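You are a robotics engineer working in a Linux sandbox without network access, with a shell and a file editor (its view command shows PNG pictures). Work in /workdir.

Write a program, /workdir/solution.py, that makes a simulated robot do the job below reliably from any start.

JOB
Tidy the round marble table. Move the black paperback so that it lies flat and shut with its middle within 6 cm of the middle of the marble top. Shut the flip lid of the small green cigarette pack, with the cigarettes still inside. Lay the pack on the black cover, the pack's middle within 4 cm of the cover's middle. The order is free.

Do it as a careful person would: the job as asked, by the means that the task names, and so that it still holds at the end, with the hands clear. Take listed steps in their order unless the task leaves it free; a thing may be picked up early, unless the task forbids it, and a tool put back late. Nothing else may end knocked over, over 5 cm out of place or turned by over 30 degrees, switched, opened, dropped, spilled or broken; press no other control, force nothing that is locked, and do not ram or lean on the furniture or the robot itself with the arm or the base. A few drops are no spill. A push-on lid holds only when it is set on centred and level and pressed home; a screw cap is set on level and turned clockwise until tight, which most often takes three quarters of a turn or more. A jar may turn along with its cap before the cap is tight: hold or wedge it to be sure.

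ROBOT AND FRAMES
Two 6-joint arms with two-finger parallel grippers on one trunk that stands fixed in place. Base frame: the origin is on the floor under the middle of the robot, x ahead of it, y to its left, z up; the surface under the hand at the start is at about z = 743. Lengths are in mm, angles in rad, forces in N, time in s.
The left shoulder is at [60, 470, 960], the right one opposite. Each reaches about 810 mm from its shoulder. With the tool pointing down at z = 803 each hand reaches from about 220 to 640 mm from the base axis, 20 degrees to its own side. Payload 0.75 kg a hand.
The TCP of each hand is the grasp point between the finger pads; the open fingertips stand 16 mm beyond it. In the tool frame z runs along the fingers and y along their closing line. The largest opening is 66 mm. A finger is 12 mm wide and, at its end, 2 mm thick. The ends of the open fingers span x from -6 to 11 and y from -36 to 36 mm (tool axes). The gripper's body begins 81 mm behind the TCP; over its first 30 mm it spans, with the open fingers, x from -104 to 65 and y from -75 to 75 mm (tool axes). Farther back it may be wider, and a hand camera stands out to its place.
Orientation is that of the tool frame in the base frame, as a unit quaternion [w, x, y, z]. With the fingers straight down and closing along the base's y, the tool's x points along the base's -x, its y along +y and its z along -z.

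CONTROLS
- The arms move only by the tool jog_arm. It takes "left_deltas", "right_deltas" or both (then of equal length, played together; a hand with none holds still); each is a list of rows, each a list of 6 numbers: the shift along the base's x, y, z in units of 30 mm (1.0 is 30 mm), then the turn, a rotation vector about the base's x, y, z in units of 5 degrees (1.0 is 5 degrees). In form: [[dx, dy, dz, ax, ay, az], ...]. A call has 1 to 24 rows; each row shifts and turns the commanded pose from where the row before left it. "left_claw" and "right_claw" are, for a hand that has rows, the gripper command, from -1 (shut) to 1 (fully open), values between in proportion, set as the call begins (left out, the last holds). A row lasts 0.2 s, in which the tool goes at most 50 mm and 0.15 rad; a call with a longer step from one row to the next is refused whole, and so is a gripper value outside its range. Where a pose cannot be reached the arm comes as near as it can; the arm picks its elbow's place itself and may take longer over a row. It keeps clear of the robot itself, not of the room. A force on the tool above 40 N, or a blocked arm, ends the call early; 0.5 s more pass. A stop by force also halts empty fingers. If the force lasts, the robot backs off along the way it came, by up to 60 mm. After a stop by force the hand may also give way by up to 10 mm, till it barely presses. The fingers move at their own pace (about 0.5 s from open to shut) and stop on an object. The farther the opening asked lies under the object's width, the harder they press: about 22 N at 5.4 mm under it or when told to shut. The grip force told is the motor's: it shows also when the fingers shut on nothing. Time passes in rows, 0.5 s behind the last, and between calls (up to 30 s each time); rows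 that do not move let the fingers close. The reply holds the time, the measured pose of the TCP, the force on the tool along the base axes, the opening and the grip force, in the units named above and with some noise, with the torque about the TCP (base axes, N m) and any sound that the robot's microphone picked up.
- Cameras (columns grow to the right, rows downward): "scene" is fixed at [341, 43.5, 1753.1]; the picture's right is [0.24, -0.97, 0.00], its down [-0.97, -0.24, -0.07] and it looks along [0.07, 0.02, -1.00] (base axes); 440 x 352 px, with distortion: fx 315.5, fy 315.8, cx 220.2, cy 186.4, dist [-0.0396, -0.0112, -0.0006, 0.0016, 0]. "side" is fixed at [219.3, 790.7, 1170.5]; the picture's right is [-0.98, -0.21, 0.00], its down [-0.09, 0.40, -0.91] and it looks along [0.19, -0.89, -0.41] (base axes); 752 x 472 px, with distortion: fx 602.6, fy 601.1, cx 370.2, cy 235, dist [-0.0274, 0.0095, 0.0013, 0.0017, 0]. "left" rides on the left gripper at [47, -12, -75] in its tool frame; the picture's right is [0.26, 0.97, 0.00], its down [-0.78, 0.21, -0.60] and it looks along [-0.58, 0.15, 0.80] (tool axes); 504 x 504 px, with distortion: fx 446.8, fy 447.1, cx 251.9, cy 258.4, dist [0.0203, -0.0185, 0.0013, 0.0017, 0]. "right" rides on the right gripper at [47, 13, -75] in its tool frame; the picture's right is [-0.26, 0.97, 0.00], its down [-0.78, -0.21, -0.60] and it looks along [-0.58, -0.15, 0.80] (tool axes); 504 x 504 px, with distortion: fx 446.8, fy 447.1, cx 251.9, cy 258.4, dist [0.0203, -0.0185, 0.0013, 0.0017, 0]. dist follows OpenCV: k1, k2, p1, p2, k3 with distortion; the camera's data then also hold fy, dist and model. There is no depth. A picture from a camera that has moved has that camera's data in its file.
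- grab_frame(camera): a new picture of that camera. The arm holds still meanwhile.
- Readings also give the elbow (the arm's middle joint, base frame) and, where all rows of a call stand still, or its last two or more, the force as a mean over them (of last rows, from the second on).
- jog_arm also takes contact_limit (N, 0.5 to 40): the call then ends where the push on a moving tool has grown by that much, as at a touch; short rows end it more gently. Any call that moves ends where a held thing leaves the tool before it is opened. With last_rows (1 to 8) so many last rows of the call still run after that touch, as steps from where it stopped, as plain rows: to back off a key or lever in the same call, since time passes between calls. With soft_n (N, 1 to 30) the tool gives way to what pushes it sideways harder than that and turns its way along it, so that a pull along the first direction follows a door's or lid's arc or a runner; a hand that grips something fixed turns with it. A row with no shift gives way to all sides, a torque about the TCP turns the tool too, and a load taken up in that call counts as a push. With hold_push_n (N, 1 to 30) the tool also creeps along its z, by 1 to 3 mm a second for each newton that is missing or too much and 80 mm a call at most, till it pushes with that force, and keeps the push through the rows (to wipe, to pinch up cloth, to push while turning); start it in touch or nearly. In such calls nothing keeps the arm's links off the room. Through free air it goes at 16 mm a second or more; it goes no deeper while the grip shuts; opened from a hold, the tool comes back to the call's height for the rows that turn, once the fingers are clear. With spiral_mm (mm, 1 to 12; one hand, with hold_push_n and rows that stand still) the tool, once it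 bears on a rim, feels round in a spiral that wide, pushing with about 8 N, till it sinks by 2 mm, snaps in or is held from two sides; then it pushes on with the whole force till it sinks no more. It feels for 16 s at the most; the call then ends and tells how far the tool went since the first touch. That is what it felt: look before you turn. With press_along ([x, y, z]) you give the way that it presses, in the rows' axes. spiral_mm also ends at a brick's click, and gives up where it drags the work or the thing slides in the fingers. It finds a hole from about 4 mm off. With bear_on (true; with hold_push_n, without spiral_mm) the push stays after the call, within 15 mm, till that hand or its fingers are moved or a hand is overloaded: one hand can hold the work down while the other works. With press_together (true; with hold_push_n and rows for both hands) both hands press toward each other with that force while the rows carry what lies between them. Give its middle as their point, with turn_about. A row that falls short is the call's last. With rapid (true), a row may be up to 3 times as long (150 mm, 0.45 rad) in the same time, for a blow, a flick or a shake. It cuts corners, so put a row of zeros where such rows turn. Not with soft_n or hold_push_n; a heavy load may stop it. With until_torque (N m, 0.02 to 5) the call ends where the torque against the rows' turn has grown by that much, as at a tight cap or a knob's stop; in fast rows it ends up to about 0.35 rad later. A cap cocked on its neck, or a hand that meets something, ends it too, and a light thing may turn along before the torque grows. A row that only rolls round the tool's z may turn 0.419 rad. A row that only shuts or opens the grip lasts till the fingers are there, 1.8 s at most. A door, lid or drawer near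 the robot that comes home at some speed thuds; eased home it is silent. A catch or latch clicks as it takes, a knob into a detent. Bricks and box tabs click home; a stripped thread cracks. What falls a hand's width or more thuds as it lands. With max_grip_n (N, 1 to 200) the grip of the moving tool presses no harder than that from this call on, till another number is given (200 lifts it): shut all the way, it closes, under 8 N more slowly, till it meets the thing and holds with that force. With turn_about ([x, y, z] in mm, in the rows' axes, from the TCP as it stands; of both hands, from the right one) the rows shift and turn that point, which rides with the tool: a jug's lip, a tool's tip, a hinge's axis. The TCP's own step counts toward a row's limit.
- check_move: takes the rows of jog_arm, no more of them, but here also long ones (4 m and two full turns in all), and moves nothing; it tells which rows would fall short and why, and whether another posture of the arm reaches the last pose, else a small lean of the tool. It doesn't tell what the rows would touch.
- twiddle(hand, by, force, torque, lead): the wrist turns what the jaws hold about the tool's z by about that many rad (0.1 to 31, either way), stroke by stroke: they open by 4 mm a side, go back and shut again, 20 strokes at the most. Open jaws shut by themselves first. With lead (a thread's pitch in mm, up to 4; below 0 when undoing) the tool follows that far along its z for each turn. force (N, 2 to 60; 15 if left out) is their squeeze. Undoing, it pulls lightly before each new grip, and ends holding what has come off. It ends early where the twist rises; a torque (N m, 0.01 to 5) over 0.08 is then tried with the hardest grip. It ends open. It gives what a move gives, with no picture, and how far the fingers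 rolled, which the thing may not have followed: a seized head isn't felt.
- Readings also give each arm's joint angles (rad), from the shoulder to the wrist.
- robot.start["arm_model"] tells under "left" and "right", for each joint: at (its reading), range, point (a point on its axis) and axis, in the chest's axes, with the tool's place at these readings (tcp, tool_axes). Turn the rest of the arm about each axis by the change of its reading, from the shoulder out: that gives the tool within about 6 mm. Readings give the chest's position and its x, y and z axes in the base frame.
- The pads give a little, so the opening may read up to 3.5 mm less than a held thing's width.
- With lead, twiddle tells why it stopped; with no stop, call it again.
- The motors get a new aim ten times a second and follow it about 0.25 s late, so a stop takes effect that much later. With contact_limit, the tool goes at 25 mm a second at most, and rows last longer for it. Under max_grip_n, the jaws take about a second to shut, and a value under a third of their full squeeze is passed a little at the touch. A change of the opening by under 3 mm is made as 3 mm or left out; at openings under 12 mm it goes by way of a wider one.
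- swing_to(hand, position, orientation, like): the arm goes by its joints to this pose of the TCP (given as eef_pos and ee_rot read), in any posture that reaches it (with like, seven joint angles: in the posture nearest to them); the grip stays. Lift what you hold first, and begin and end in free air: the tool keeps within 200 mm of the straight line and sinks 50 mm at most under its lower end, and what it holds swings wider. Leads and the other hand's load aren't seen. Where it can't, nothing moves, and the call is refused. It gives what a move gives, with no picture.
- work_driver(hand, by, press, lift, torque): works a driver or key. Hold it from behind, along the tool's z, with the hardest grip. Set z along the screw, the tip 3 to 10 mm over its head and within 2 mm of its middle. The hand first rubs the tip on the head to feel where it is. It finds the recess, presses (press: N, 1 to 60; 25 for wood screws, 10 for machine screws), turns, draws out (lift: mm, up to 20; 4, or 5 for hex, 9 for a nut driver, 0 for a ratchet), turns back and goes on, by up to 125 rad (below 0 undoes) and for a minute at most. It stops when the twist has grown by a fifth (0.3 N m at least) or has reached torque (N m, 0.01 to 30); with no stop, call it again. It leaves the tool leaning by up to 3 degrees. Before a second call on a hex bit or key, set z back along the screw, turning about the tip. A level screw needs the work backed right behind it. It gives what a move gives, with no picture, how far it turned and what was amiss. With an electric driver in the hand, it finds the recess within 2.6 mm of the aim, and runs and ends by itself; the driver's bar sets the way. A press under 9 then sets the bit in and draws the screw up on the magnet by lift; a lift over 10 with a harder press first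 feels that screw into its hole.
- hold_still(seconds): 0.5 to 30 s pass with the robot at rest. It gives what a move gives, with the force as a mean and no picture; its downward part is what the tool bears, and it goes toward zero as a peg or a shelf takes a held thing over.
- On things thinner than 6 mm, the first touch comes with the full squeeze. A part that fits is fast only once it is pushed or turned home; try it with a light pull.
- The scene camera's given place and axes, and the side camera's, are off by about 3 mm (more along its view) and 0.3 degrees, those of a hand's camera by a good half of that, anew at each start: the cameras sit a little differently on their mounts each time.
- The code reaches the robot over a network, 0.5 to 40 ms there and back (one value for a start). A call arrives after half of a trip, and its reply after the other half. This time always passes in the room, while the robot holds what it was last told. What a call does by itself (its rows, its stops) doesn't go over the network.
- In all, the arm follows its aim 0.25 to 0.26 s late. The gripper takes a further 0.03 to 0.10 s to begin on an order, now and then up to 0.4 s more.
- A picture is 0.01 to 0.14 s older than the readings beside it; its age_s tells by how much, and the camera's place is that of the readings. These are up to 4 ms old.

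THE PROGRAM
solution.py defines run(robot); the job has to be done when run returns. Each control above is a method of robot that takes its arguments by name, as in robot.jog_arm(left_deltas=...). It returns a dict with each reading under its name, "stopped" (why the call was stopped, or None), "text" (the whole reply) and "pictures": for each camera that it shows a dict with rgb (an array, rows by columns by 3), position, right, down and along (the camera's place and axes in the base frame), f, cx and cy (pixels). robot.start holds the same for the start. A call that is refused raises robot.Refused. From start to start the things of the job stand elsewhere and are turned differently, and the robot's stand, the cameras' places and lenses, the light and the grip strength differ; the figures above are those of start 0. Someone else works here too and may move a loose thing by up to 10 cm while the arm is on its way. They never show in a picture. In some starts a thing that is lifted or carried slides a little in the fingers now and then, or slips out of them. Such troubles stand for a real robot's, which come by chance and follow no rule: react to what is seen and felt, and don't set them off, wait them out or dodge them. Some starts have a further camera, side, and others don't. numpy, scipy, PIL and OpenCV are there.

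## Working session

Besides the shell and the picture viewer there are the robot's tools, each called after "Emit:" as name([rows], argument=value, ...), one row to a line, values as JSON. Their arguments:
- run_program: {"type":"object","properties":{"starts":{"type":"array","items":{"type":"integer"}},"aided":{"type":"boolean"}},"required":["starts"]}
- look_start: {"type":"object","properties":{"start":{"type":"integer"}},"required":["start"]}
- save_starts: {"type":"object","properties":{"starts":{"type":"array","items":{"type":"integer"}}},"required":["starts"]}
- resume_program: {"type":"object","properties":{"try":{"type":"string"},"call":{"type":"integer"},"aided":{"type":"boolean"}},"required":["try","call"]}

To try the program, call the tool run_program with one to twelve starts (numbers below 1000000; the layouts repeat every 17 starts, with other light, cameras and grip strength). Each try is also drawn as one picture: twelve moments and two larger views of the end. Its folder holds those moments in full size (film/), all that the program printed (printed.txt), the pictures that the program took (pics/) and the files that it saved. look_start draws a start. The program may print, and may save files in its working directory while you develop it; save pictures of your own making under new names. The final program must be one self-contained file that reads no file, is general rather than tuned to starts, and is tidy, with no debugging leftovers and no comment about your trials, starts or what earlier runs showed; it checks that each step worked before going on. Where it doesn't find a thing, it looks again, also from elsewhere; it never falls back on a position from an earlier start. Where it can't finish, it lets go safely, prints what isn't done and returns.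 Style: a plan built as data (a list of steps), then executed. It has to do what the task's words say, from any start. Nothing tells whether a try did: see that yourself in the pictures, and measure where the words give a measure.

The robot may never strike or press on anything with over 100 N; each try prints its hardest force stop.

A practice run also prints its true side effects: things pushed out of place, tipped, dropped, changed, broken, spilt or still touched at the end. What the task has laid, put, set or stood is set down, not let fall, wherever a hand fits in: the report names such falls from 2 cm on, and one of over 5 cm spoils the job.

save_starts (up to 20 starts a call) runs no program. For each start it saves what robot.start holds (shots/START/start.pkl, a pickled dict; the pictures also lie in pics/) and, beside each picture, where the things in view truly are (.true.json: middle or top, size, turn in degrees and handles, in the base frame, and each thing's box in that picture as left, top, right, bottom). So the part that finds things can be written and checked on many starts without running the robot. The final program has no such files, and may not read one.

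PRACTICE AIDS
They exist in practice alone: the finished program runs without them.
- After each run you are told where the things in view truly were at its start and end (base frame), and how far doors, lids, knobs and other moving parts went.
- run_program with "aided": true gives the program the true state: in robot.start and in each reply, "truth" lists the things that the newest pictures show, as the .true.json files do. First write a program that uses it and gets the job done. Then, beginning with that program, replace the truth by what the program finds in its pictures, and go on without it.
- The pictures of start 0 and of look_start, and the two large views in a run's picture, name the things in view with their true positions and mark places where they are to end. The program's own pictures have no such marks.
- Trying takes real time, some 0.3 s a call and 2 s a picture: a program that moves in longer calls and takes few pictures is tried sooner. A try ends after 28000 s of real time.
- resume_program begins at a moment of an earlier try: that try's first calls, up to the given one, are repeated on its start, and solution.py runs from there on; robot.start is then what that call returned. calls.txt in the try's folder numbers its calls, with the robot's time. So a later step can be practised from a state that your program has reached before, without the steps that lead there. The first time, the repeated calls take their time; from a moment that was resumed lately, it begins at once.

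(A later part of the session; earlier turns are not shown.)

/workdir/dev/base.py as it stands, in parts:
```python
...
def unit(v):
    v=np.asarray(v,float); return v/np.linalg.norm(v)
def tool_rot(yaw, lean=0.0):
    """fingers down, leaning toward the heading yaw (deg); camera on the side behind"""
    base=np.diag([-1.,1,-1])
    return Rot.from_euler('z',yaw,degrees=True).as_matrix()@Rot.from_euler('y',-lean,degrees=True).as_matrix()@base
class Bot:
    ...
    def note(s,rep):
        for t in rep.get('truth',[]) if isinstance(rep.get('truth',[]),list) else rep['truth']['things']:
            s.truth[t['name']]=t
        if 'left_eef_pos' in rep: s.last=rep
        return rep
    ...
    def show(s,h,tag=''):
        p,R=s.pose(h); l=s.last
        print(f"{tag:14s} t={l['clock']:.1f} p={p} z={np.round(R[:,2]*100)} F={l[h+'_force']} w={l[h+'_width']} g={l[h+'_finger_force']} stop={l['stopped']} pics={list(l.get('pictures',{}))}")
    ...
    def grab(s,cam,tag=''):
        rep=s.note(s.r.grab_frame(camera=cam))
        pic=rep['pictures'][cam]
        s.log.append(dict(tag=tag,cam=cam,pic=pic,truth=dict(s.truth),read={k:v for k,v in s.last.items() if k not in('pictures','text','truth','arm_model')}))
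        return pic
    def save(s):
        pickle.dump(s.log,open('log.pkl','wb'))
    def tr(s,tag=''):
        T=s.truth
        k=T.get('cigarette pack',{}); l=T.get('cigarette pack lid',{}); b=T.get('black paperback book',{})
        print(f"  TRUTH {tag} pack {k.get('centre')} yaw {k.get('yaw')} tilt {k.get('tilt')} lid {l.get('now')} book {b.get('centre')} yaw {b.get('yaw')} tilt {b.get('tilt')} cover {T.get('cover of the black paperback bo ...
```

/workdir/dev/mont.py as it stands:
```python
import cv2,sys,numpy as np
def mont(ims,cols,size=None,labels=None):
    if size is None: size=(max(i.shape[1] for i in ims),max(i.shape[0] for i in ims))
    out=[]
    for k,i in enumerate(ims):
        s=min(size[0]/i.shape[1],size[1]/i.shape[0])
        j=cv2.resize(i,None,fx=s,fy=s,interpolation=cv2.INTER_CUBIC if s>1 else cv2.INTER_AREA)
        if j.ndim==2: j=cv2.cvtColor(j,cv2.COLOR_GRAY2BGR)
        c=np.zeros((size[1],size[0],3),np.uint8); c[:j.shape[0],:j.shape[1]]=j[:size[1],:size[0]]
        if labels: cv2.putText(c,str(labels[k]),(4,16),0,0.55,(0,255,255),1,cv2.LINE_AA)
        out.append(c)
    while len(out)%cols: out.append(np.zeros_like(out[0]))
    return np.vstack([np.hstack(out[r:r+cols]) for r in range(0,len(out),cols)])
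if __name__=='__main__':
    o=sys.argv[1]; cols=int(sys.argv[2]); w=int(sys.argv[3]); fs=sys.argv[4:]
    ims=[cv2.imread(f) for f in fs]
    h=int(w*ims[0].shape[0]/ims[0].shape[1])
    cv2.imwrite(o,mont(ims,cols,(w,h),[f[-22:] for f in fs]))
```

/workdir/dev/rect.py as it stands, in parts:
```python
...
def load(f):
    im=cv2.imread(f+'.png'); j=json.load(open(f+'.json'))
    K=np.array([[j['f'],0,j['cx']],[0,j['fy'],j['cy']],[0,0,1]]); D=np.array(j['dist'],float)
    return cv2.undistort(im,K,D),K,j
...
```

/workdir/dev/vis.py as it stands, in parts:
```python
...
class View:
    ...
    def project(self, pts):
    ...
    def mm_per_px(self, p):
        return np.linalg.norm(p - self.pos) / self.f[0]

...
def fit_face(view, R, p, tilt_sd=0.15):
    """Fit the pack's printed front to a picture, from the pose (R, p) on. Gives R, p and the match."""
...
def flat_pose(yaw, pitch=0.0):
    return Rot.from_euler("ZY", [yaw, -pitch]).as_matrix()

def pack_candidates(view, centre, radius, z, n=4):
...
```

```bash
cd /workdir; cat > dev/kin.py <<'E'
class Chain:
    """Kinematics of one arm, from the model that the robot gives."""
    def __init__(self, start, side):
        m = start["arm_model"][side]
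        self.used = [i for i, a in enumerate(m["axis"]) if np.linalg.norm(a) > 0.5]
        chest = np.asarray(start["chest position"], float)
        self.at = np.array(m["at"], float)[self.used]
        self.range = np.array(m["range"], float)[self.used]
        self.points = np.array(m["point"], float)[self.used] + chest
        self.axes = np.array([unit(m["axis"][i]) for i in self.used])
        self.tcp = np.array(m["tcp"], float) + chest
        self.tool = Rot.from_matrix(np.array(m["tool_axes"], float).T).as_matrix()
    def forward(self, q):
        R, t = np.eye(3), np.zeros(3)
        axes, points = [], []
        for turn, axis, point in zip(Rot.from_rotvec(self.axes * (q - self.at)[:, None]).as_matrix(), self.axes, self.points):
            axes.append(R @ axis); points.append(R @ point + t)
            R, t = R @ turn, t + R @ (point - turn @ point)
        p = R @ self.tcp + t
        J = np.vstack([np.cross(axes, p - np.array(points)).T, np.array(axes).T])
        return p, R @ self.tool, J
    def inverse(self, p, R, q):
        scale = np.array([1, 1, 1, 200, 200, 200.0])
        for _ in range(40):
            p0, R0, J = self.forward(q)
            e = np.r_[p - p0, Rot.from_matrix(R @ R0.T).as_rotvec()] * scale
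            if np.abs(e).max() < 0.02: return q
            J = J * scale[:, None]
            dq = np.linalg.solve(J.T @ J + 4 * np.eye(6), J.T @ e)
            q = q + dq * min(1, 0.4 / np.abs(dq).max())
        return None
E
cat > dev/t_id.py <<'E'
exec(open('dev/base.py').read()); exec(open('dev/kin.py').read())
import sys
np.set_printoptions(precision=1, suppress=True, linewidth=200)
W,H=1800,200
img=np.full((H*6,W,3),255,np.uint8)
for col,(run,h) in enumerate([('runs/003_start0','left'),('runs/003_start0','right'),('runs/003_start1','left')]):
    D=pickle.load(open(run+'/id.pkl','rb')); ch=Chain(D['start'],h)
    O=[o for o in D['out'] if o['h']==h]
    def pose(r):
        q=r[h+'_ee_rot']; return np.array(r[h+'_eef_pos']),Rot.from_quat([q[1],q[2],q[3],q[0]]).as_matrix()
    pc,Rc=pose(O[0]['rep'])
    Q=[];E=[];T=[];fk=[]
    for o in O:
        pc=pc+o['d']; Rc=Rot.from_rotvec(o['rv']).as_matrix()@Rc
        r=o['rep']; q=np.array(r[h+'_joint angles'])[ch.used]
        p,R,J=ch.forward(q); fk.append(p-pose(r)[0])
        qc=ch.inverse(pc,Rc,q)
        if qc is None: qc=q*np.nan
        Jm=J.copy(); Jm[:3]/=1000
        Q.append(q);E.append(qc-q);T.append(Jm.T@np.r_[r[h+'_force'],r[h+'_torque']])
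    Q,E,T=map(np.array,(Q,E,T)); print(run,h,'fk err',np.abs(fk).max(0), 'nan',np.isnan(E[:,0]).sum())
    dq=np.diff(Q,axis=0,prepend=Q[:1])
    for j in range(6):
        up=E[dq[:,j]>.004,j]*1000; dn=E[dq[:,j]<-.004,j]*1000; ok=~np.isnan(E[:,j])
        k=np.polyfit(E[ok,j],T[ok,j],1)
        print(j,'up %.1f+-%.1f dn %.1f+-%.1f'%(np.nanmean(up),np.nanstd(up),np.nanmean(dn),np.nanstd(dn)),'k',k.round(2).tolist(),'res mrad',(np.std(T[ok,j]-np.polyval(k,E[ok,j]))/abs(k[0])*1000).round(1))
        x0=col*600
        cv2.line(img,(x0,H*j+H//2),(x0+590,H*j+H//2),(200,200,200))
        for i in range(len(E)):
            if not ok[i]: continue
            c=(0,0,255) if dq[i,j]>.004 else (255,0,0) if dq[i,j]<-.004 else (0,160,0)
            cv2.circle(img,(x0+int(i*3.8),int(H*j+H/2-E[i,j]*2000)),2,c,-1)
cv2.imwrite('view/a.png',img)
E
python3 dev/t_id.py
```

```text
runs/003_start0 left fk err [0.9 0.8 1.1] nan 0
0 up 7.9+-1.8 dn 0.9+-1.6 k [-94.5, 0.48] res mrad 3.7
1 up 13.0+-7.0 dn -32.0+-8.9 k [-24.07, 0.27] res mrad 76.3
2 up -4.0+-5.6 dn -22.1+-5.7 k [-339.41, -4.03] res mrad 6.6
3 up -11.9+-5.3 dn -22.0+-8.5 k [1.27, 0.06] res mrad 100.8
4 up 9.7+-6.3 dn -1.4+-5.9 k [186.26, -0.53] res mrad 10.6
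5 up 18.9+-7.9 dn 11.0+-6.4 k [1.56, -0.02] res mrad 32.1
runs/003_start0 right fk err [1.1 0.8 1. ] nan 0
0 up 4.3+-1.6 dn -3.5+-2.6 k [-90.97, 0.07] res mrad 4.1
1 up 4.5+-6.6 dn -35.6+-8.8 k [-5.12, 0.3] res mrad 397.1
2 up -2.9+-6.6 dn -21.3+-7.3 k [-328.05, -3.54] res mrad 8.1
3 up 0.3+-4.9 dn -6.5+-4.6 k [1.28, 0.02] res mrad 105.6
4 up 13.4+-6.7 dn 1.6+-6.3 k [170.08, -1.05] res mrad 12.9
5 up 8.2+-4.7 dn 1.7+-3.8 k [2.31, -0.01] res mrad 18.6
runs/003_start1 left fk err [0.9 0.8 1.1] nan 0
0 up 6.7+-1.5 dn -0.2+-1.6 k [-95.29, 0.32] res mrad 4.3
1 up 13.8+-2.7 dn -31.0+-7.2 k [-6.43, 0.39] res mrad 352.2
2 up -4.6+-6.1 dn -27.9+-6.2 k [-354.9, -5.11] res mrad 6.9
3 up -9.3+-5.7 dn -16.4+-6.5 k [1.77, 0.04] res mrad 69.0
4 up 12.9+-5.7 dn 3.0+-5.8 k [259.46, -1.65] res mrad 8.8
5 up 15.4+-6.7 dn 8.7+-5.5 k [0.41, 0.0] res mrad 108.5
```

View /workdir/view/a.png

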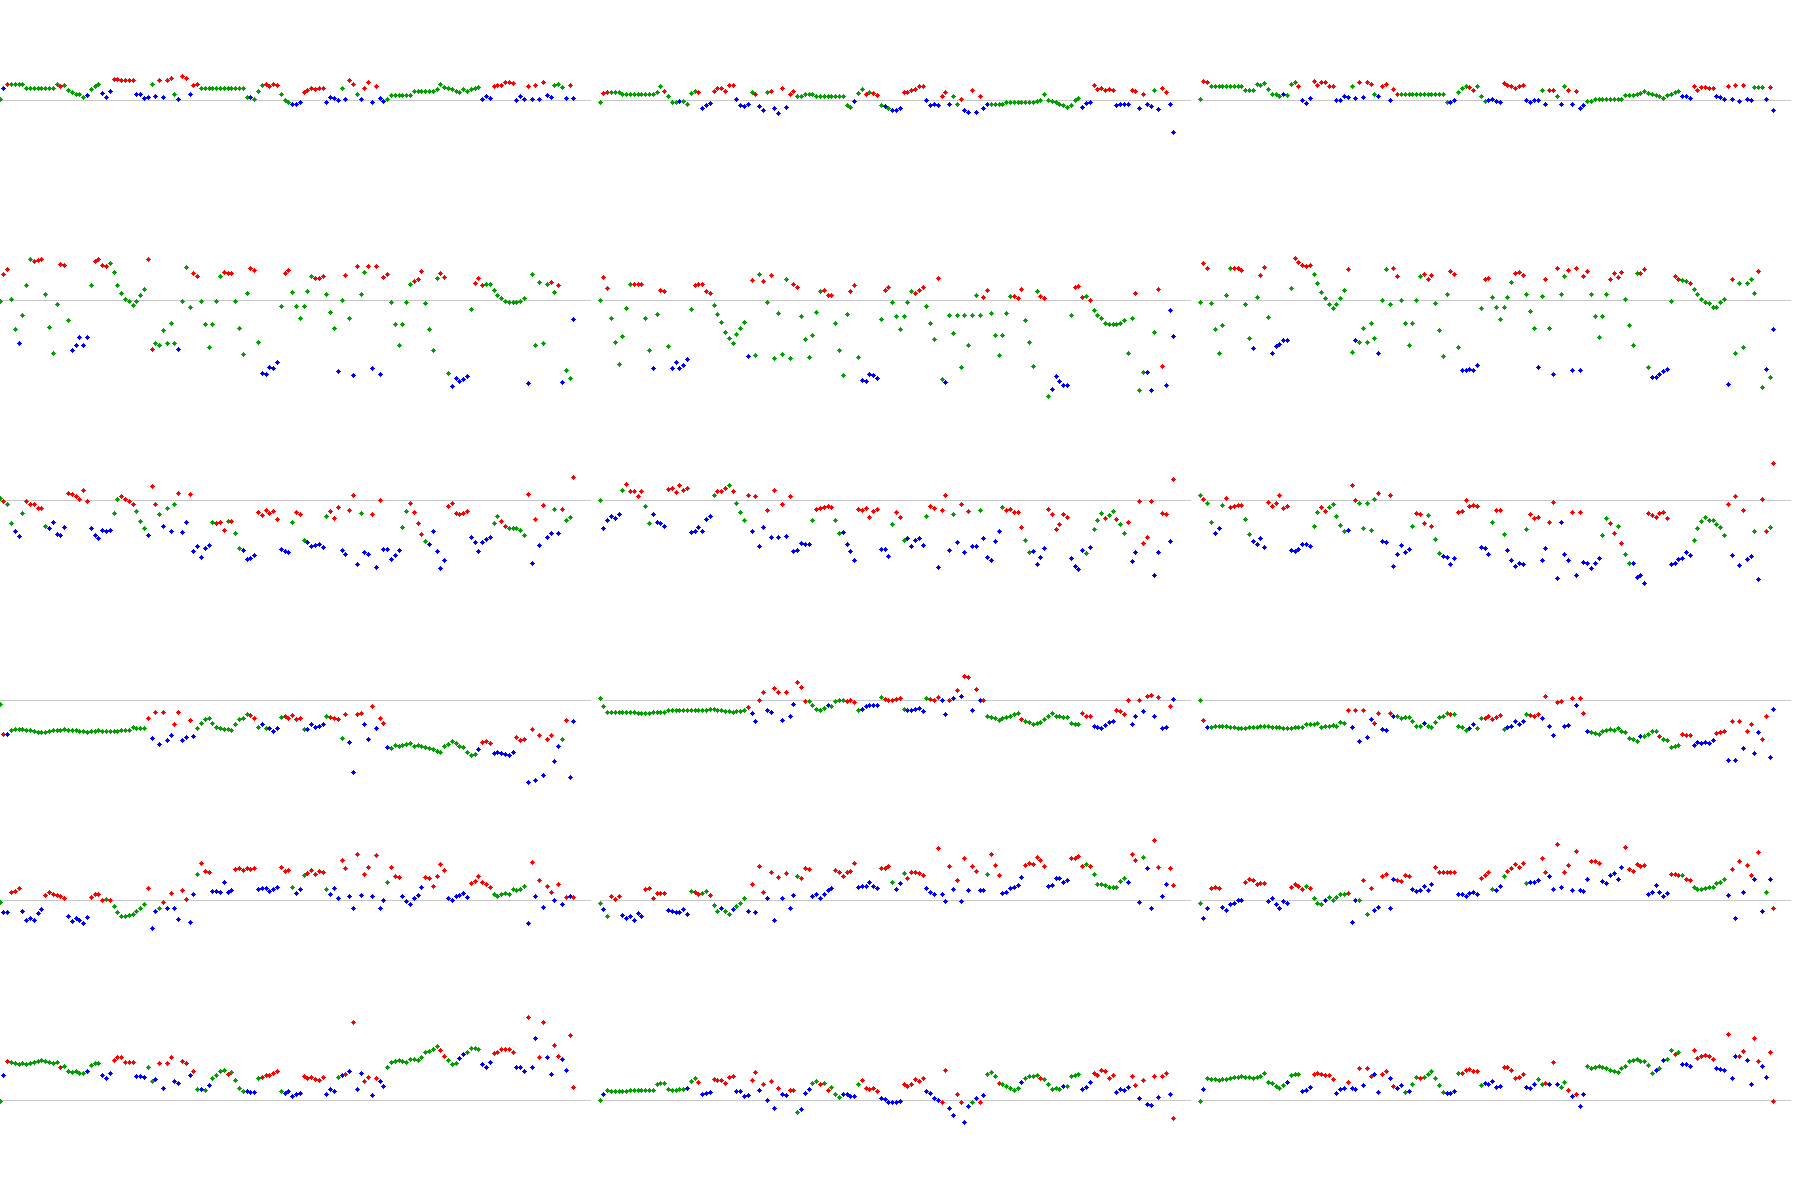

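```bash
cd /workdir; cat > dev/hand.py <<'E'
def turn_between(R0, R1):
    return Rot.from_matrix(R1 @ R0.T).as_rotvec()

def turned(rv):
    return Rot.from_rotvec(rv).as_matrix()

class Hand:
    """One arm. The command leads each joint by its friction, so that the tool goes where it is sent."""
    BAND = np.array([0.007, 0.044, 0.018, 0.007, 0.010, 0.006])
    def __init__(self, bot, side):
        self.bot, self.side = bot, side
        self.chain = Chain(bot.r.start, side)
        self.aim = self.chain.forward(self.joints)[:2]
        self.aim_q = self.joints
        self.centre = np.zeros(6)
        self.band = self.BAND.copy()
        self.way = np.zeros(6)
    @property
    def joints(self):
        return np.array(self.bot.last[self.side + "_joint angles"], float)[self.chain.used]
    @property
    def pose(self):
        return self.bot.pose(self.side)
    def send(self, aims, claw=None, **kw):
        rows = []
        p0, R0 = self.aim
        for p, R in aims:
            d, rv = p - p0, turn_between(R0, R)
            n = int(max(np.linalg.norm(d) / 48, np.linalg.norm(rv) / 0.145)) + 1
            rows += [[float(v) for v in np.r_[d / 30, np.degrees(rv) / 5] / n]] * n
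            p0, R0 = p, R
        self.aim = p0, R0
        while rows:
            a = {self.side + "_deltas": rows[:24]}; rows = rows[24:]
            if claw is not None: a[self.side + "_claw"] = claw
            rep = self.bot.note(self.bot.r.jog_arm(**a, **kw))
            if rep["stopped"]:
                print("STOPPED", rep["stopped"])
                self.aim = self.chain.forward(self.joints)[:2]; self.centre[:] = 0
                break
        return rep
    def glide(self, poses, speed=100.0, free=True, sink=0.0, claw=None, **kw):
        """Go along straight lines through poses; sink puts the command that much lower, to press."""
        q0 = q = self.joints
        p0, R0 = self.pose
        pm, Rm, _ = self.chain.forward(q)
        dp, dR = pm - p0, Rm @ R0.T
        path = []
        for p1, R1 in poses:
            rv = turn_between(R0, R1)
            n = int(max(np.linalg.norm(p1 - p0) / (0.2 * speed), np.linalg.norm(rv) / min(0.12, 0.0015 * speed))) + 1
            for t in np.arange(1, n + 1) / n:
                q = self.chain.inverse(p0 + t * (p1 - p0) + dp, dR @ turned(t * rv) @ R0, q)
                if q is None: raise RuntimeError("out of reach")
                path.append(q)
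            p0, R0 = p1, R1
        aims, ref, way = [], q0.copy(), self.way.copy()
        for i, q in enumerate(path):
            ahead = path[min(i + 1, len(path) - 1)] - ref
            moving = np.abs(ahead) > 0.0015
            way = np.where(moving, np.sign(ahead), way)
            lead = self.centre + way * self.band / 2
            if i == 0:
                aims.append(self.chain.forward(q0 + lead)[:2])
            ref = np.where(moving, q, ref)
            aims.append(self.chain.forward(q + lead)[:2])
        aims = [(p - [0, 0, sink], R) for p, R in aims]
        rep = self.send(aims, claw, **kw)
        if free and not rep["stopped"]:
            short = path[-1] - self.joints
            went = (self.joints - q0) * way > 0.002
            switched = went & (way * self.way < 0)
            self.band = np.clip(self.band + switched * way * short * 0.5, 0.5 * self.BAND, 1.6 * self.BAND)
            self.centre = lead + short - way * self.band / 2
        self.way = way
        return rep
    def place(self, p, R, tol=1.5, tries=3, **kw):
        for _ in range(tries):
            self.glide([(p, R)], **kw)
            p0, R0 = self.pose
            if VERBOSE: print("     place err", p0 - p, np.degrees(turn_between(R, R0)), 'band', self.band*1000)
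            if np.linalg.norm(p0 - p) < tol and np.linalg.norm(turn_between(R0, R)) < 0.012: break
    def grip(self, claw, rows=3, **kw):
        return self.send([self.aim] * rows, claw, **kw)
VERBOSE = True
E
cat > dev/e3.py <<'E'
def look_pack(b,h,R,p,tag=''):
    v=View(b.grab(h,tag))
    R,p,m=fit_face(v,R,p)
    if m<.85:
        C=pack_candidates(v,p+R@[30,0,0],50,(p+R@[30,0,0])[2])
        R,p,m=max([fit_face(v,R,p) for R,p,s in C[:3]],key=lambda r:r[2])
    print(' pack seen',tag,p+R@[38,0,-10.5],Rot.from_matrix(R).as_euler('ZYX',degrees=True),round(m,2)); b.tr()
    return R,p
def run(robot):
    b=Bot(robot); L=Hand(b,'left'); Rr=Hand(b,'right'); h='left'
    Rr.place(np.array([300,-420,1000.]),tool_rot(0),tries=1,speed=200)
    t=b.truth['cigarette pack']
    Rk=flat_pose(np.radians(t['yaw']+90),np.radians(9)); pk=np.array(t['centre'])-Rk@[38,0,-10.5]
    G=tool_rot(180,26); g=np.array([40,0,3.])
    for up in (70,30):
        L.place(pk+Rk@(g+[0,0,up]),Rk@G,speed=150)
        Rk,pk=look_pack(b,h,Rk,pk)
    L.place(pk+Rk@g,Rk@G,speed=40)
    Rk,pk=look_pack(b,h,Rk,pk,'at'); b.grab('side')
    L.grip(-1,rows=6,max_grip_n=10); b.show(h,'grip')
    Rk,pk=look_pack(b,h,Rk,pk,'gripped'); b.grab('side')
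    p,R=L.pose
    u=unit(np.r_[Rk[:2,0],0]); side=np.cross([0,0,1],u); hinge=pk+Rk@[76,0,-21]
    def at(pitch,back,down):
        T=turned(side*np.radians(pitch))
        return hinge+T@(p-hinge)-u*back-np.array([0,0,down]),T@R
    for k,(pi,ba,dn) in enumerate([(9,2,1),(11,6,3),(12,10,6),(12,14,10),(12,16,14),(12,17,18)]):
        L.glide([at(pi,ba,dn)],speed=20,free=False); b.show(h,f'roll{k}')
        b.grab('side'); look_pack(b,h,L.pose[1]@R.T@Rk,L.pose[0]+L.pose[1]@R.T@(pk-p))
    p2,R2=L.pose
    L.glide([(p2+[0,0,10],R2)],speed=20,free=False); b.show(h,'lift')
    b.grab('side'); look_pack(b,h,L.pose[1]@R.T@Rk,L.pose[0]+L.pose[1]@R.T@(pk-p))
    L.glide([(p2,R2)],speed=20,free=False); b.show(h,'down')
    L.grip(1); b.show(h,'open')
    L.glide([(p2+[0,0,60],R2)],speed=40); b.show(h,'up')
    b.grab('side'); b.grab(h); b.tr()
    b.save()
E
cat dev/base.py dev/kin.py dev/vis.py dev/hand.py dev/e3.py > solution.py
```

```text
(no output)
```

Emit:
run_program(starts=[4], aided=true)

```text
start 4: the program ran to its end; ended at 48 s after 41 calls; force stops 0; side effects: none; picture: runs/004_start4/film.png
truly, at the start (base frame, mm): black paperback book middle [451.0, 294.0, 748.0], turned -46.0 degrees; round marble top top [572.0, 84.0, 743.0], turned 45.0 degrees; cigarette pack lid middle [323.0, 59.0, 752.0], turned to 98.9 degrees (shut 0.0, open 150.0); cigarette pack middle [359.0, 22.0, 759.0], turned 45.0 degrees; cover of the black paperback book middle [451.0, 294.0, 763.0], turned to -0.0 degrees (shut 0.0, open 180.0); front half of the black paperback book middle [451.0, 294.0, 758.0], turned to -0.0 degrees (shut 0.0, open 180.0); cigarette middle [368.0, 38.0, 755.0], turned 45.0 degrees; cover of the white paperback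 book middle [729.0, 246.0, 754.0], turned to -0.0 degrees (shut 0.0, open 180.0); front half of the white paperback book middle [729.0, 246.0, 751.0], turned to -0.0 degrees (shut 0.0, open 180.0); white paperback book middle [729.0, 246.0, 746.0], turned 22.0 degrees
truly, at the end (base frame, mm): black paperback book middle [451.0, 294.0, 748.0], turned -46.0 degrees; round marble top top [572.0, 84.0, 743.0], turned 45.0 degrees; cigarette pack lid middle [328.0, 50.0, 756.0], turned to -0.0 degrees (shut 0.0, open 150.0); cigarette pack middle [357.0, 20.0, 753.0], turned 44.0 degrees; cover of the black paperback book middle [451.0, 294.0, 763.0], turned to -0.0 degrees (shut 0.0, open 180.0); front half of the black paperback book middle [451.0, 294.0, 758.0], turned to -0.0 degrees (shut 0.0, open 180.0); cover of the white paperback book middle [729.0, 246.0, 754.0], turned to -0.0 degrees (shut 0.0, open 180.0); front half of the white paperback book middle [729.0, 246.0, 751.0], turned to -0.0 degrees (shut 0.0, open 180.0); white paperback book middle [729.0, 246.0, 746.0], turned 22.0 degrees
truly, parts that move: cigarette pack lid turns from 0 (shut) to 150 (open) degrees: 98.9 at the start, -0 to 98.9 on the way, -0 at the end; cover of the black paperback book turns from 0 (shut) to 180 (open) degrees: -0 at the start, -0 to -0 on the way, -0 at the end; front half of the black paperback book turns from 0 (shut) to 180 (open) degrees: -0 at the start, -0 to -0 on the way, -0 at the end; cover of the white paperback book turns from 0 (shut) to 180 (open) degrees: -0 at the start, -0 to -0 on the way, -0 at the end; front half of the white paperback book turns from 0 (shut) to 180 (open) degrees: -0 at the start, -0 to -0 on the way, -0 at the end
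748.0] yaw -46.0 tilt 0 cover -0.0
roll0          t=22.3 p=[368.   26.9 789.8] z=[  3. -17. -98.] F=[-12.9, 15.6, 2.0] w=45.1 g=8.5 stop=None pics=[]
 pack seen  [485.  -47.5 666.6] [-94.8  12.5   4.3] 0.5
  TRUTH  pack [366.0, 20.0, 778.0] yaw 46.0 tilt 17 lid 80.0 book [451.0, 294.0, 748.0] yaw -46.0 tilt 0 cover -0.0
roll1          t=25.8 p=[367.6  26.6 793.7] z=[ -0. -16. -99.] F=[-12.8, 16.7, 1.4] w=45.1 g=7.3 stop=None pics=[]
 pack seen  [500.5  27.4 696.1] [81.  -6.7 11.2] 0.53
  TRUTH  pack [365.0, 20.0, 781.0] yaw 46.0 tilt 19 lid 79.8 book [451.0, 294.0, 748.0] yaw -46.0 tilt 0 cover -0.0
roll2          t=28.6 p=[365.3  28.2 792. ] z=[ -2. -15. -99.] F=[-14.0, 16.7, 1.4] w=45.1 g=8.4 stop=None pics=[]
 pack seen  [395.2 -62.4 723. ] [-135.   -14.8  -12.1] 0.56
  TRUTH  pack [363.0, 22.0, 780.0] yaw 46.0 tilt 20 lid 79.6 book [451.0, 294.0, 748.0] yaw -46.0 tilt 0 cover -0.0
roll3          t=31.8 p=[361.3  28.9 789.9] z=[ -2. -15. -99.] F=[14.6, -18.1, -5.6] w=45.1 g=8.2 stop=None pics=[]
 pack seen  [488.9  29.7 698.2] [83.4  2.9 -7.6] 0.51
  TRUTH  pack [359.0, 23.0, 777.0] yaw 46.0 tilt 20 lid 79.4 book [451.0, 294.0, 748.0] yaw -46.0 tilt 0 cover -0.0
roll4          t=34.7 p=[359.   28.8 786.1] z=[ -2. -16. -99.] F=[3.1, -3.8, 4.9] w=45.1 g=8.1 stop=None pics=[]
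 pack seen  [389.9 -63.3 717.4] [-135.1  -15.1   -8.4] 0.55
  TRUTH  pack [356.0, 23.0, 774.0] yaw 46.0 tilt 20 lid 79.2 book [451.0, 294.0, 748.0] yaw -46.0 tilt 0 cover -0.0
roll5          t=37.9 p=[358.3  29.2 781.8] z=[ -2. -15. -99.] F=[3.5, -4.9, 4.4] w=45.1 g=8.1 stop=None pics=[]
 pack seen  [466.   29.4 701.6] [85.3 20.1  6.3] 0.56
  TRUTH  pack [355.0, 23.0, 770.0] yaw 46.0 tilt 20 lid 79.0 book [451.0, 294.0, 748.0] yaw -46.0 tilt 0 cover -0.0
lift           t=40.9 p=[358.5  28.  792.3] z=[ -2. -16. -99.] F=[0.0, 0.1, -8.7] w=45.1 g=8.5 stop=None pics=[]
 pack seen  [385.7 -60.9 730. ] [-135.7  -17.3   -9.2] 0.54
  TRUTH  pack [356.0, 22.0, 780.0] yaw 46.0 tilt 20 lid 78.8 book [451.0, 294.0, 748.0] yaw -46.0 tilt 0 cover -0.0
down           t=44.0 p=[358.7  28.3 783.4] z=[ -2. -16. -99.] F=[3.3, -5.3, 5.1] w=45.1 g=7.9 stop=None pics=[]
open           t=45.3 p=[358.1  29.  782.5] z=[ -2. -15. -99.] F=[3.8, -4.1, 5.0] w=65.9 g=0.3 stop=None pics=[]
up             t=47.6 p=[359.3  27.3 841.8] z=[ -1. -16. -99.] F=[-3.0, 3.2, -8.7] w=65.9 g=0.1 stop=None pics=[]
  TRUTH  pack [357.0, 20.0, 753.0] yaw 44.0 tilt 0 lid -0.0 book [451.0, 294.0, 748.0] yaw -46.0 tilt 0 cover -0.0
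```

```bash
cd /workdir; r=runs/004_start4; head -24 $r/printed.txt | cut -c1-170; ls $r/pics/*.png | tr '\n' ' ' | sed "s#$r/pics/##g"; cat > dev/showlog.py <<'E'
exec(open('dev/base.py').read()); exec(open('dev/vis.py').read())
import sys; sys.path.insert(0,'dev')
from mont import mont
run=sys.argv[1]; size=int(sys.argv[2]) if len(sys.argv)>2 else 300
cams=sys.argv[3].split(',') if len(sys.argv)>3 else None
L=pickle.load(open(run+'/log.pkl','rb')); ims=[];lab=[]
for i,l in enumerate(L):
    if cams and l['cam'] not in cams: continue
    im=l['pic']['rgb'][...,::-1]
    if l['cam']=='side':
        v=View(l['pic']); c=np.array(l['truth']['cigarette pack']['centre'],float); uv=v.project(c[None])[0].astype(int); r=int(85/v.mm_per_px(c))
        im=im[max(0,uv[1]-r-r//3):uv[1]+r-r//3,max(0,uv[0]-r):uv[0]+r]
    ims.append((255*(im/255.)**.7).astype(np.uint8)); lab.append(f"{i} {l['tag']} {l['truth'].get('cigarette pack lid',{}).get('now')}")
cv2.imwrite('view/a.png',mont(ims,1800//size,(size,size),lab))
E
python3 dev/showlog.py $r
```

```text
     place err [-1.6  1.   9.4] [ 0.7 -0.7  0.1] band [ 7. 44. 18.  7. 10.  6.]
     place err [ -2.1   5.6 -13.5] [ 1.   0.8 -0.1] band [ 7. 44. 18.  7. 10.  6.]
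     place err [ 0.3 -1.9  2.1] [-0.  -0.  -0.2] band [ 7.  45.3 18.   7.   7.8  6.7]
     place err [-0.5 -0.4  0.6] [-0.1 -0.1 -0.1] band [ 7.  45.3 16.1  7.   5.5  6.7]
 pack seen  [353.8  22.7 759.6] [143.1 -10.4   4.9] 0.98
  TRUTH  pack [359.0, 22.0, 759.0] yaw 45.0 tilt 9 lid 98.9 book [451.0, 294.0, 748.0] yaw -46.0 tilt 0 cover -0.0
     place err [-0.2  2.5 -2.7] [0.2 0.2 0.4] band [ 6.  44.4 16.1  6.4  5.5  6.7]
     place err [-0.4 -1.3  1.8] [-0.3 -0.  -0.3] band [ 5.7 43.7 14.9  6.4  5.2  4.8]
     place err [ 0.3  0.3 -1.4] [ 0.5 -0.  -0.2] band [ 5.7 41.  14.9  4.1  5.2  5.1]
 pack seen  [359.6  26.1 759.5] [143.2 -10.5   5. ] 0.95
  TRUTH  pack [359.0, 22.0, 759.0] yaw 45.0 tilt 9 lid 98.9 book [451.0, 294.0, 748.0] yaw -46.0 tilt 0 cover -0.0
     place err [ 0.2  0.1 -0.2] [-0.   0.2  0.5] band [ 6.1 41.  14.3  3.5  5.2  5.1]
 pack seen at [380.1  24.4 745.2] [155.2  -1.9  -2. ] 0.77
  TRUTH  pack [359.0, 22.0, 759.0] yaw 45.0 tilt 9 lid 98.9 book [451.0, 294.0, 748.0] yaw -46.0 tilt 0 cover -0.0
grip           t=18.4 p=[360.5  28.7 769.5] z=[ 17. -22. -96.] F=[-0.5, 0.1, 4.0] w=45.1 g=8.9 stop=None pics=[]
 pack seen gripped [459.5 -12.4 720.4] [-20.2 -12.3   6.3] 0.67
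  TRUTH  pack [357.0, 19.0, 759.0] yaw 45.0 tilt 9 lid 81.1 book [451.0, 294.0, 748.0] yaw -46.0 tilt 0 cover -0.0
roll0          t=22.3 p=[368.   26.9 789.8] z=[  3. -17. -98.] F=[-12.9, 15.6, 2.0] w=45.1 g=8.5 stop=None pics=[]
 pack seen  [485.  -47.5 666.6] [-94.8  12.5   4.3] 0.5
  TRUTH  pack [366.0, 20.0, 778.0] yaw 46.0 tilt 17 lid 80.0 book [451.0, 294.0, 748.0] yaw -46.0 tilt 0 cover -0.0
roll1          t=25.8 p=[367.6  26.6 793.7] z=[ -0. -16. -99.] F=[-12.8, 16.7, 1.4] w=45.1 g=7.3 stop=None pics=[]
 pack seen  [500.5  27.4 696.1] [81.  -6.7 11.2] 0.53
  TRUTH  pack [365.0, 20.0, 781.0] yaw 46.0 tilt 19 lid 79.8 book [451.0, 294.0, 748.0] yaw -46.0 tilt 0 cover -0.0
roll2          t=28.6 p=[365.3  28.2 792. ] z=[ -2. -15. -99.] F=[-14.0, 16.7, 1.4] w=45.1 g=8.4 stop=None pics=[]
000_left.png 000_right.png 000_scene.png 000_side.png 006_left.png 011_left.png 013_left.png 014_side.png 017_left.png 018_side.png 020_side.png 021_left.png 024_side.png 025_left.png 027_side.png 028_left.png 031_side.png 032_left.png 034_side.png 035_left.png 038_side.png 039_left.png 041_side.png 042_left.png 047_side.png 048_left.png 
```

View /workdir/view/a.png

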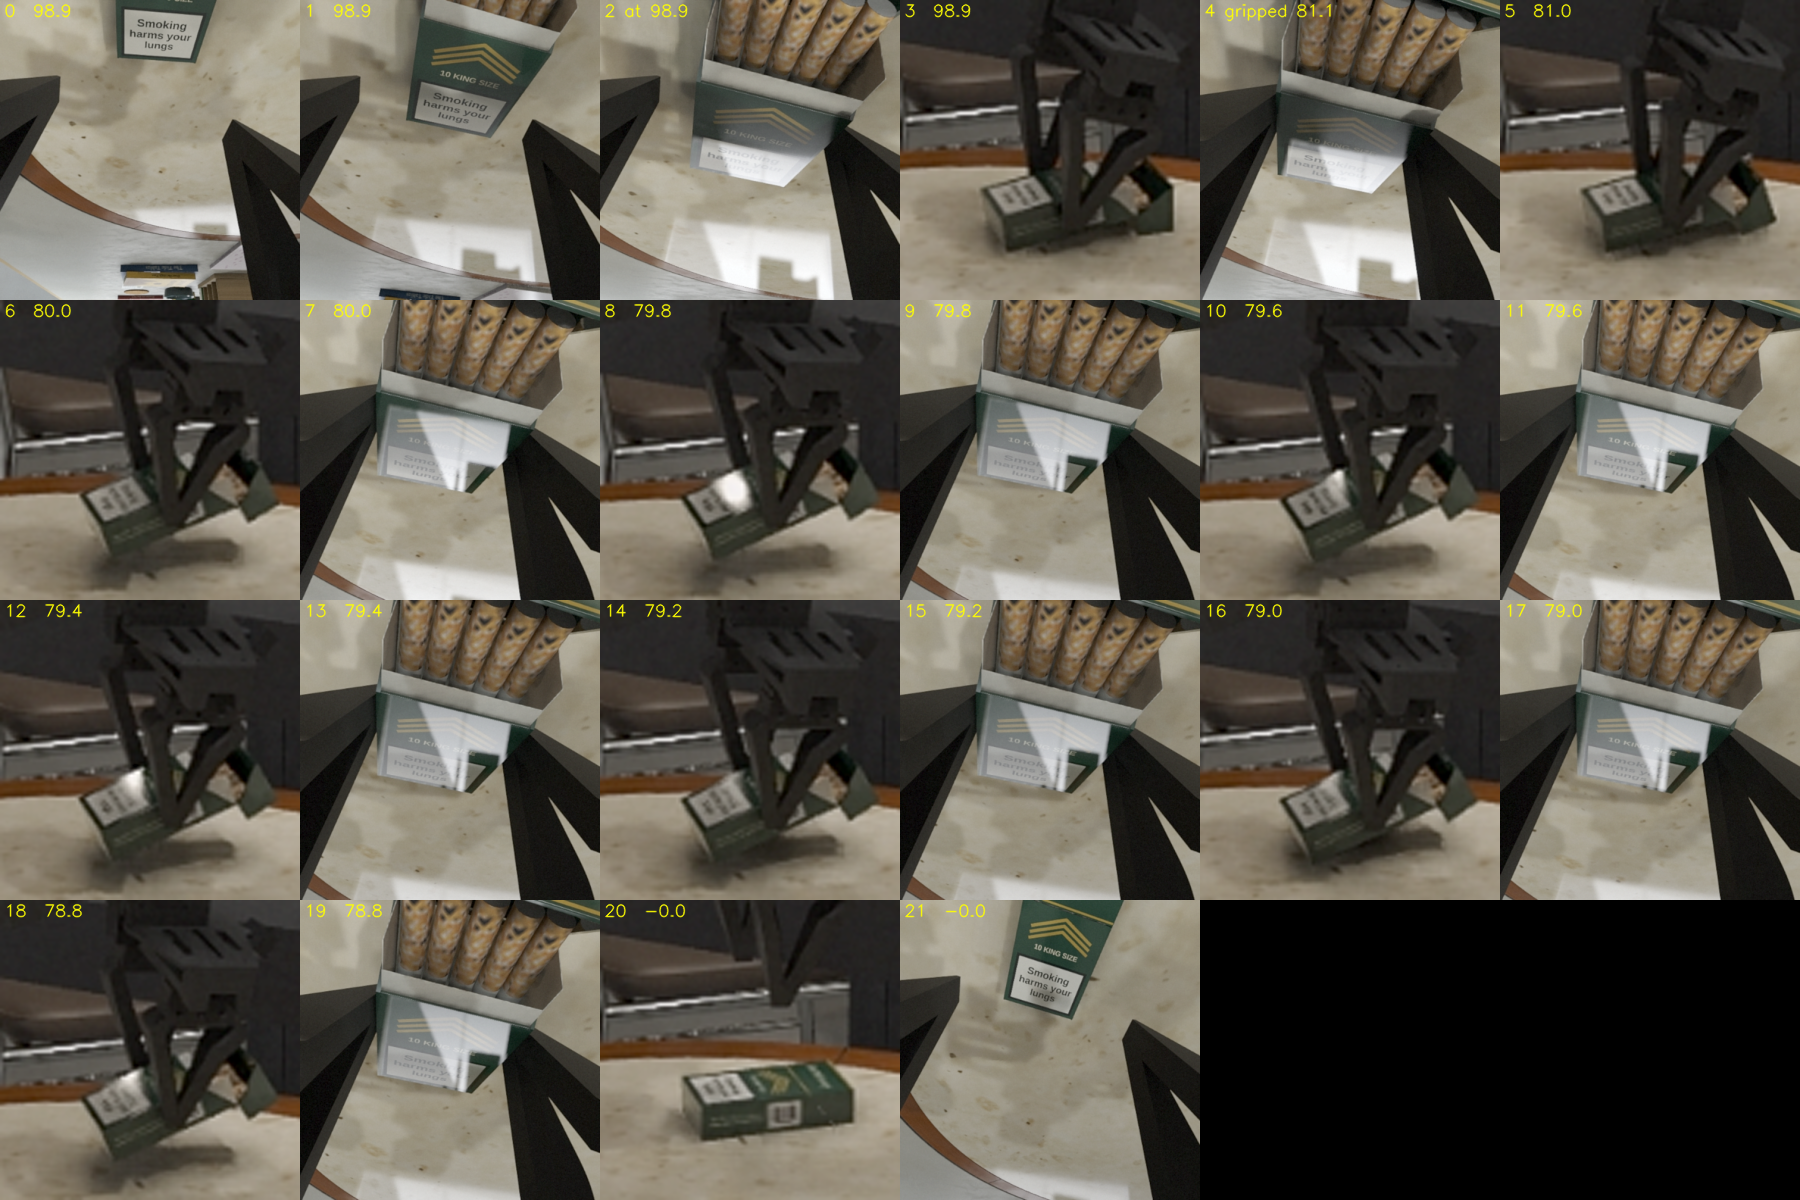

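```bash
cd /workdir; cat > dev/e4.py <<'E'
VERBOSE=False
def look_pack(b,h,R,p,tag=''):
    v=View(b.grab(h,tag))
    R,p,m=fit_face(v,R,p)
    if m<.85:
        C=pack_candidates(v,p+R@[30,0,0],50,(p+R@[30,0,0])[2])
        R,p,m=max([fit_face(v,R,p) for R,p,s in C[:3]],key=lambda r:r[2])
    print(' pack seen',tag,p+R@[38,0,-10.5],Rot.from_matrix(R).as_euler('ZYX',degrees=True),round(m,2)); b.tr()
    return R,p
def run(robot):
    b=Bot(robot); L=Hand(b,'left'); Rr=Hand(b,'right'); h='left'
    Rr.place(np.array([300,-420,1000.]),tool_rot(0),tries=1,speed=200)
    b.grab('scene')
    c=np.array(b.truth['black paperback book']['centre'],float); c[2]=764+18
    g=np.array(b.truth['round marble top']['top'],float)+[-18,10,0]; g[2]=c[2]
    R=tool_rot(-45,30)
    L.place(c+[0,0,50],R,speed=150,claw=-0.8)
    L.place(c+[0,0,20],R,speed=60); b.show(h,'above')
    L.glide([(c,R)],speed=30,free=False,sink=0); b.show(h,'down')
    for s in (6,12,18):
        L.send([(L.aim[0]-[0,0,6],L.aim[1])]); b.show(h,'press')
    b.grab('side'); b.tr()
    for k in range(1,5):
        L.glide([(c+(g-c)*k/4,R)],speed=50,free=False,sink=18); b.show(h,f'drag{k}'); b.tr()
    b.grab('side')
    L.glide([(L.pose[0]+[0,0,80],R)],speed=60); b.show(h,'up'); b.tr()
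    t=b.truth['cigarette pack']
    Rk=flat_pose(np.radians(t['yaw']+90),np.radians(9)); pk=np.array(t['centre'])-Rk@[38,0,-10.5]
    G=tool_rot(180,26); g=np.array([40,0,3.])
    for up in (70,40):
        L.place(pk+Rk@(g-G[:,2]*up),Rk@G,speed=150,claw=1)
        Rk,pk=look_pack(b,h,Rk,pk)
    L.place(pk+Rk@g,Rk@G,speed=40)
    b.grab('side')
    L.grip(-1,rows=6,max_grip_n=12); b.show(h,'grip'); b.tr()
    p,R=L.pose
    u=unit(np.r_[Rk[:2,0],0]); side=np.cross([0,0,1],u); foot=pk+Rk@[0,0,-21]
    def at(pitch,back,down):
        T=turned(side*np.radians(pitch))
        return foot+T@(p-foot)-u*back-np.array([0,0,down]),T@R
    for k,(pi,ba,dn) in enumerate([(1,6,1),(4,12,1),(7,17,1),(9,20,2),(10,21,4)]):
        L.glide([at(pi,ba,dn)],speed=20,free=False); b.show(h,f'roll{k}'); b.tr()
        b.grab('side')
    p2,R2=L.pose
    L.grip(1); b.show(h,'open'); b.tr()
    L.glide([(p2-60*R2[:,2],R2)],speed=40); b.show(h,'up')
    b.grab('side'); b.grab(h); b.tr()
    L.place(p2+[-50,50,90],tool_rot(-45,0)); b.grab(h)
    L.place(p2+[0,0,90],tool_rot(-45,0)); b.grab(h)
    L.place(np.array([300,420,1000.]),tool_rot(0),tries=1,speed=200); b.grab('scene')
    b.save()
E
cat dev/base.py dev/kin.py dev/vis.py dev/hand.py dev/e4.py > solution.py
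```

```text
(no output)
```

Emit:
run_program(starts=[3], aided=true)

```text
start 3: the program crashed; ended at 46 s after 46 calls; force stops 2, the hardest at 40 N; side effects: none; picture: runs/005_start3/film.png
truly, at the start (base frame, mm): black paperback book middle [451.0, 223.0, 748.0], turned -46.0 degrees; round marble top top [572.0, 13.0, 743.0], turned 45.0 degrees; cigarette pack lid middle [322.0, -11.0, 752.0], turned to 98.9 degrees (shut 0.0, open 150.0); cigarette pack middle [359.0, -48.0, 759.0], turned 45.0 degrees; cigarette middle [344.0, -57.0, 755.0], turned 45.0 degrees; cover of the black paperback book middle [451.0, 223.0, 763.0], turned to -0.0 degrees (shut 0.0, open 180.0); cigarette middle [368.0, -33.0, 755.0], turned 45.0 degrees; front half of the black paperback book middle [451.0, 223.0, 758.0], turned to -0.0 degrees (shut 0.0, open 180.0); cover of the white paperback book middle [729.0, 175.0, 754.0], turned to -0.0 degrees (shut 0.0, open 180.0); front half of the white paperback book middle [729.0, 175.0, 751.0], turned to -0.0 degrees (shut 0.0, open 180.0); white paperback book middle [729.0, 175.0, 746.0], turned 22.0 degrees
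truly, at the end (base frame, mm): black paperback book middle [455.0, 214.0, 748.0], turned -46.0 degrees; round marble top top [572.0, 13.0, 743.0], turned 45.0 degrees; cigarette pack lid middle [341.0, -34.0, 756.0], turned to -0.0 degrees (shut 0.0, open 150.0); cigarette pack middle [370.0, -63.0, 753.0], turned 44.0 degrees; cover of the black paperback book middle [455.0, 214.0, 763.0], turned to -0.0 degrees (shut 0.0, open 180.0); front half of the black paperback book middle [455.0, 214.0, 758.0], turned to -0.0 degrees (shut 0.0, open 180.0)
truly, parts that move: cigarette pack lid turns from 0 (shut) to 150 (open) degrees: 98.9 at the start, 0 to 98.9 on the way, -0 at the end; cover of the black paperback book turns from 0 (shut) to 180 (open) degrees: -0 at the start, -0 to -0 on the way, -0 at the end; front half of the black paperback book turns from 0 (shut) to 180 (open) degrees: -0 at the start, -0 to -0 on the way, -0 at the end; cover of the white paperback book turns from 0 (shut) to 180 (open) degrees: -0 at the start, -0 to -0 on the way, -0 at the end; front half of the white paperback book turns from 0 (shut) to 180 (open) degrees: -0 at the start, -0 to -0 on the way, -0 at the end
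    t=33.8 p=[363.5 -41.5 774.9] z=[ 20. -19. -96.] F=[-10.3, 17.9, 2.9] w=45.1 g=9.7 stop=None pics=[]
  TRUTH  pack [359.0, -50.0, 759.0] yaw 45.0 tilt 9 lid 81.3 book [455.0, 214.0, 748.0] yaw -46.0 tilt 0 cover -0.0
roll0          t=34.9 p=[367.4 -46.  773.5] z=[ 21. -20. -96.] F=[-10.3, 17.1, 5.9] w=45.1 g=9.9 stop=None pics=[]
  TRUTH  pack [363.0, -54.0, 758.0] yaw 45.0 tilt 7 lid 56.8 book [455.0, 214.0, 748.0] yaw -46.0 tilt 0 cover -0.0
roll1          t=36.1 p=[368.2 -47.9 769.2] z=[ 24. -23. -94.] F=[12.8, -21.1, -5.7] w=45.1 g=9.5 stop=None pics=[]
  TRUTH  pack [364.0, -57.0, 755.0] yaw 45.0 tilt 2 lid 0.0 book [455.0, 214.0, 748.0] yaw -46.0 tilt 0 cover -0.0
roll2          t=37.5 p=[370.4 -50.1 768.3] z=[ 27. -26. -92.] F=[11.4, -20.3, -6.5] w=45.1 g=9.6 stop=None pics=[]
  TRUTH  pack [367.0, -60.0, 754.0] yaw 45.0 tilt 1 lid -0.0 book [455.0, 214.0, 748.0] yaw -46.0 tilt 0 cover -0.0
roll3          t=38.7 p=[372.9 -52.6 767.4] z=[ 30. -29. -91.] F=[10.2, -18.0, -5.7] w=45.1 g=9.5 stop=None pics=[]
  TRUTH  pack [369.0, -63.0, 754.0] yaw 44.0 tilt 0 lid 0.0 book [455.0, 214.0, 748.0] yaw -46.0 tilt 0 cover -0.0
roll4          t=39.6 p=[373.6 -53.  767.1] z=[ 31. -30. -90.] F=[10.8, -19.7, -6.0] w=45.1 g=9.6 stop=None pics=[]
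  TRUTH  pack [370.0, -63.0, 753.0] yaw 44.0 tilt 0 lid -0.0 book [455.0, 214.0, 748.0] yaw -46.0 tilt 0 cover -0.0
open           t=41.4 p=[373.2 -53.3 767.1] z=[ 30. -30. -90.] F=[-2.3, 2.4, -1.4] w=65.9 g=0.0 stop=None pics=[]
  TRUTH  pack [370.0, -63.0, 753.0] yaw 44.0 tilt 0 lid -0.0 book [455.0, 214.0, 748.0] yaw -46.0 tilt 0 cover -0.0
up             t=43.7 p=[355.2 -36.8 820. ] z=[ 31. -30. -90.] F=[10.5, -16.9, -7.0] w=65.9 g=0.1 stop=None pics=[]
  TRUTH  pack [370.0, -63.0, 753.0] yaw 44.0 tilt 0 lid -0.0 book [455.0, 214.0, 748.0] yaw -46.0 tilt 0 cover -0.0
Traceback (most recent call last):
  File "solution.py", line 356, in run
    L.place(p2+[0,0,90],tool_rot(-45,0)); b.grab(h)
    ~~~~~~~^^^^^^^^^^^^^^^^^^^^^^^^^^^^^
  File "solution.py", line 301, in place
    self.glide([(p, R)], **kw)
    ~~~~~~~~~~^^^^^^^^^^^^^^^^
  File "solution.py", line 276, in glide
    if q is None: raise RuntimeError("out of reach")
                  ^^^^^^^^^^^^^^^^^^^^^^^^^^^^^^^^^^
RuntimeError: out of reach
```

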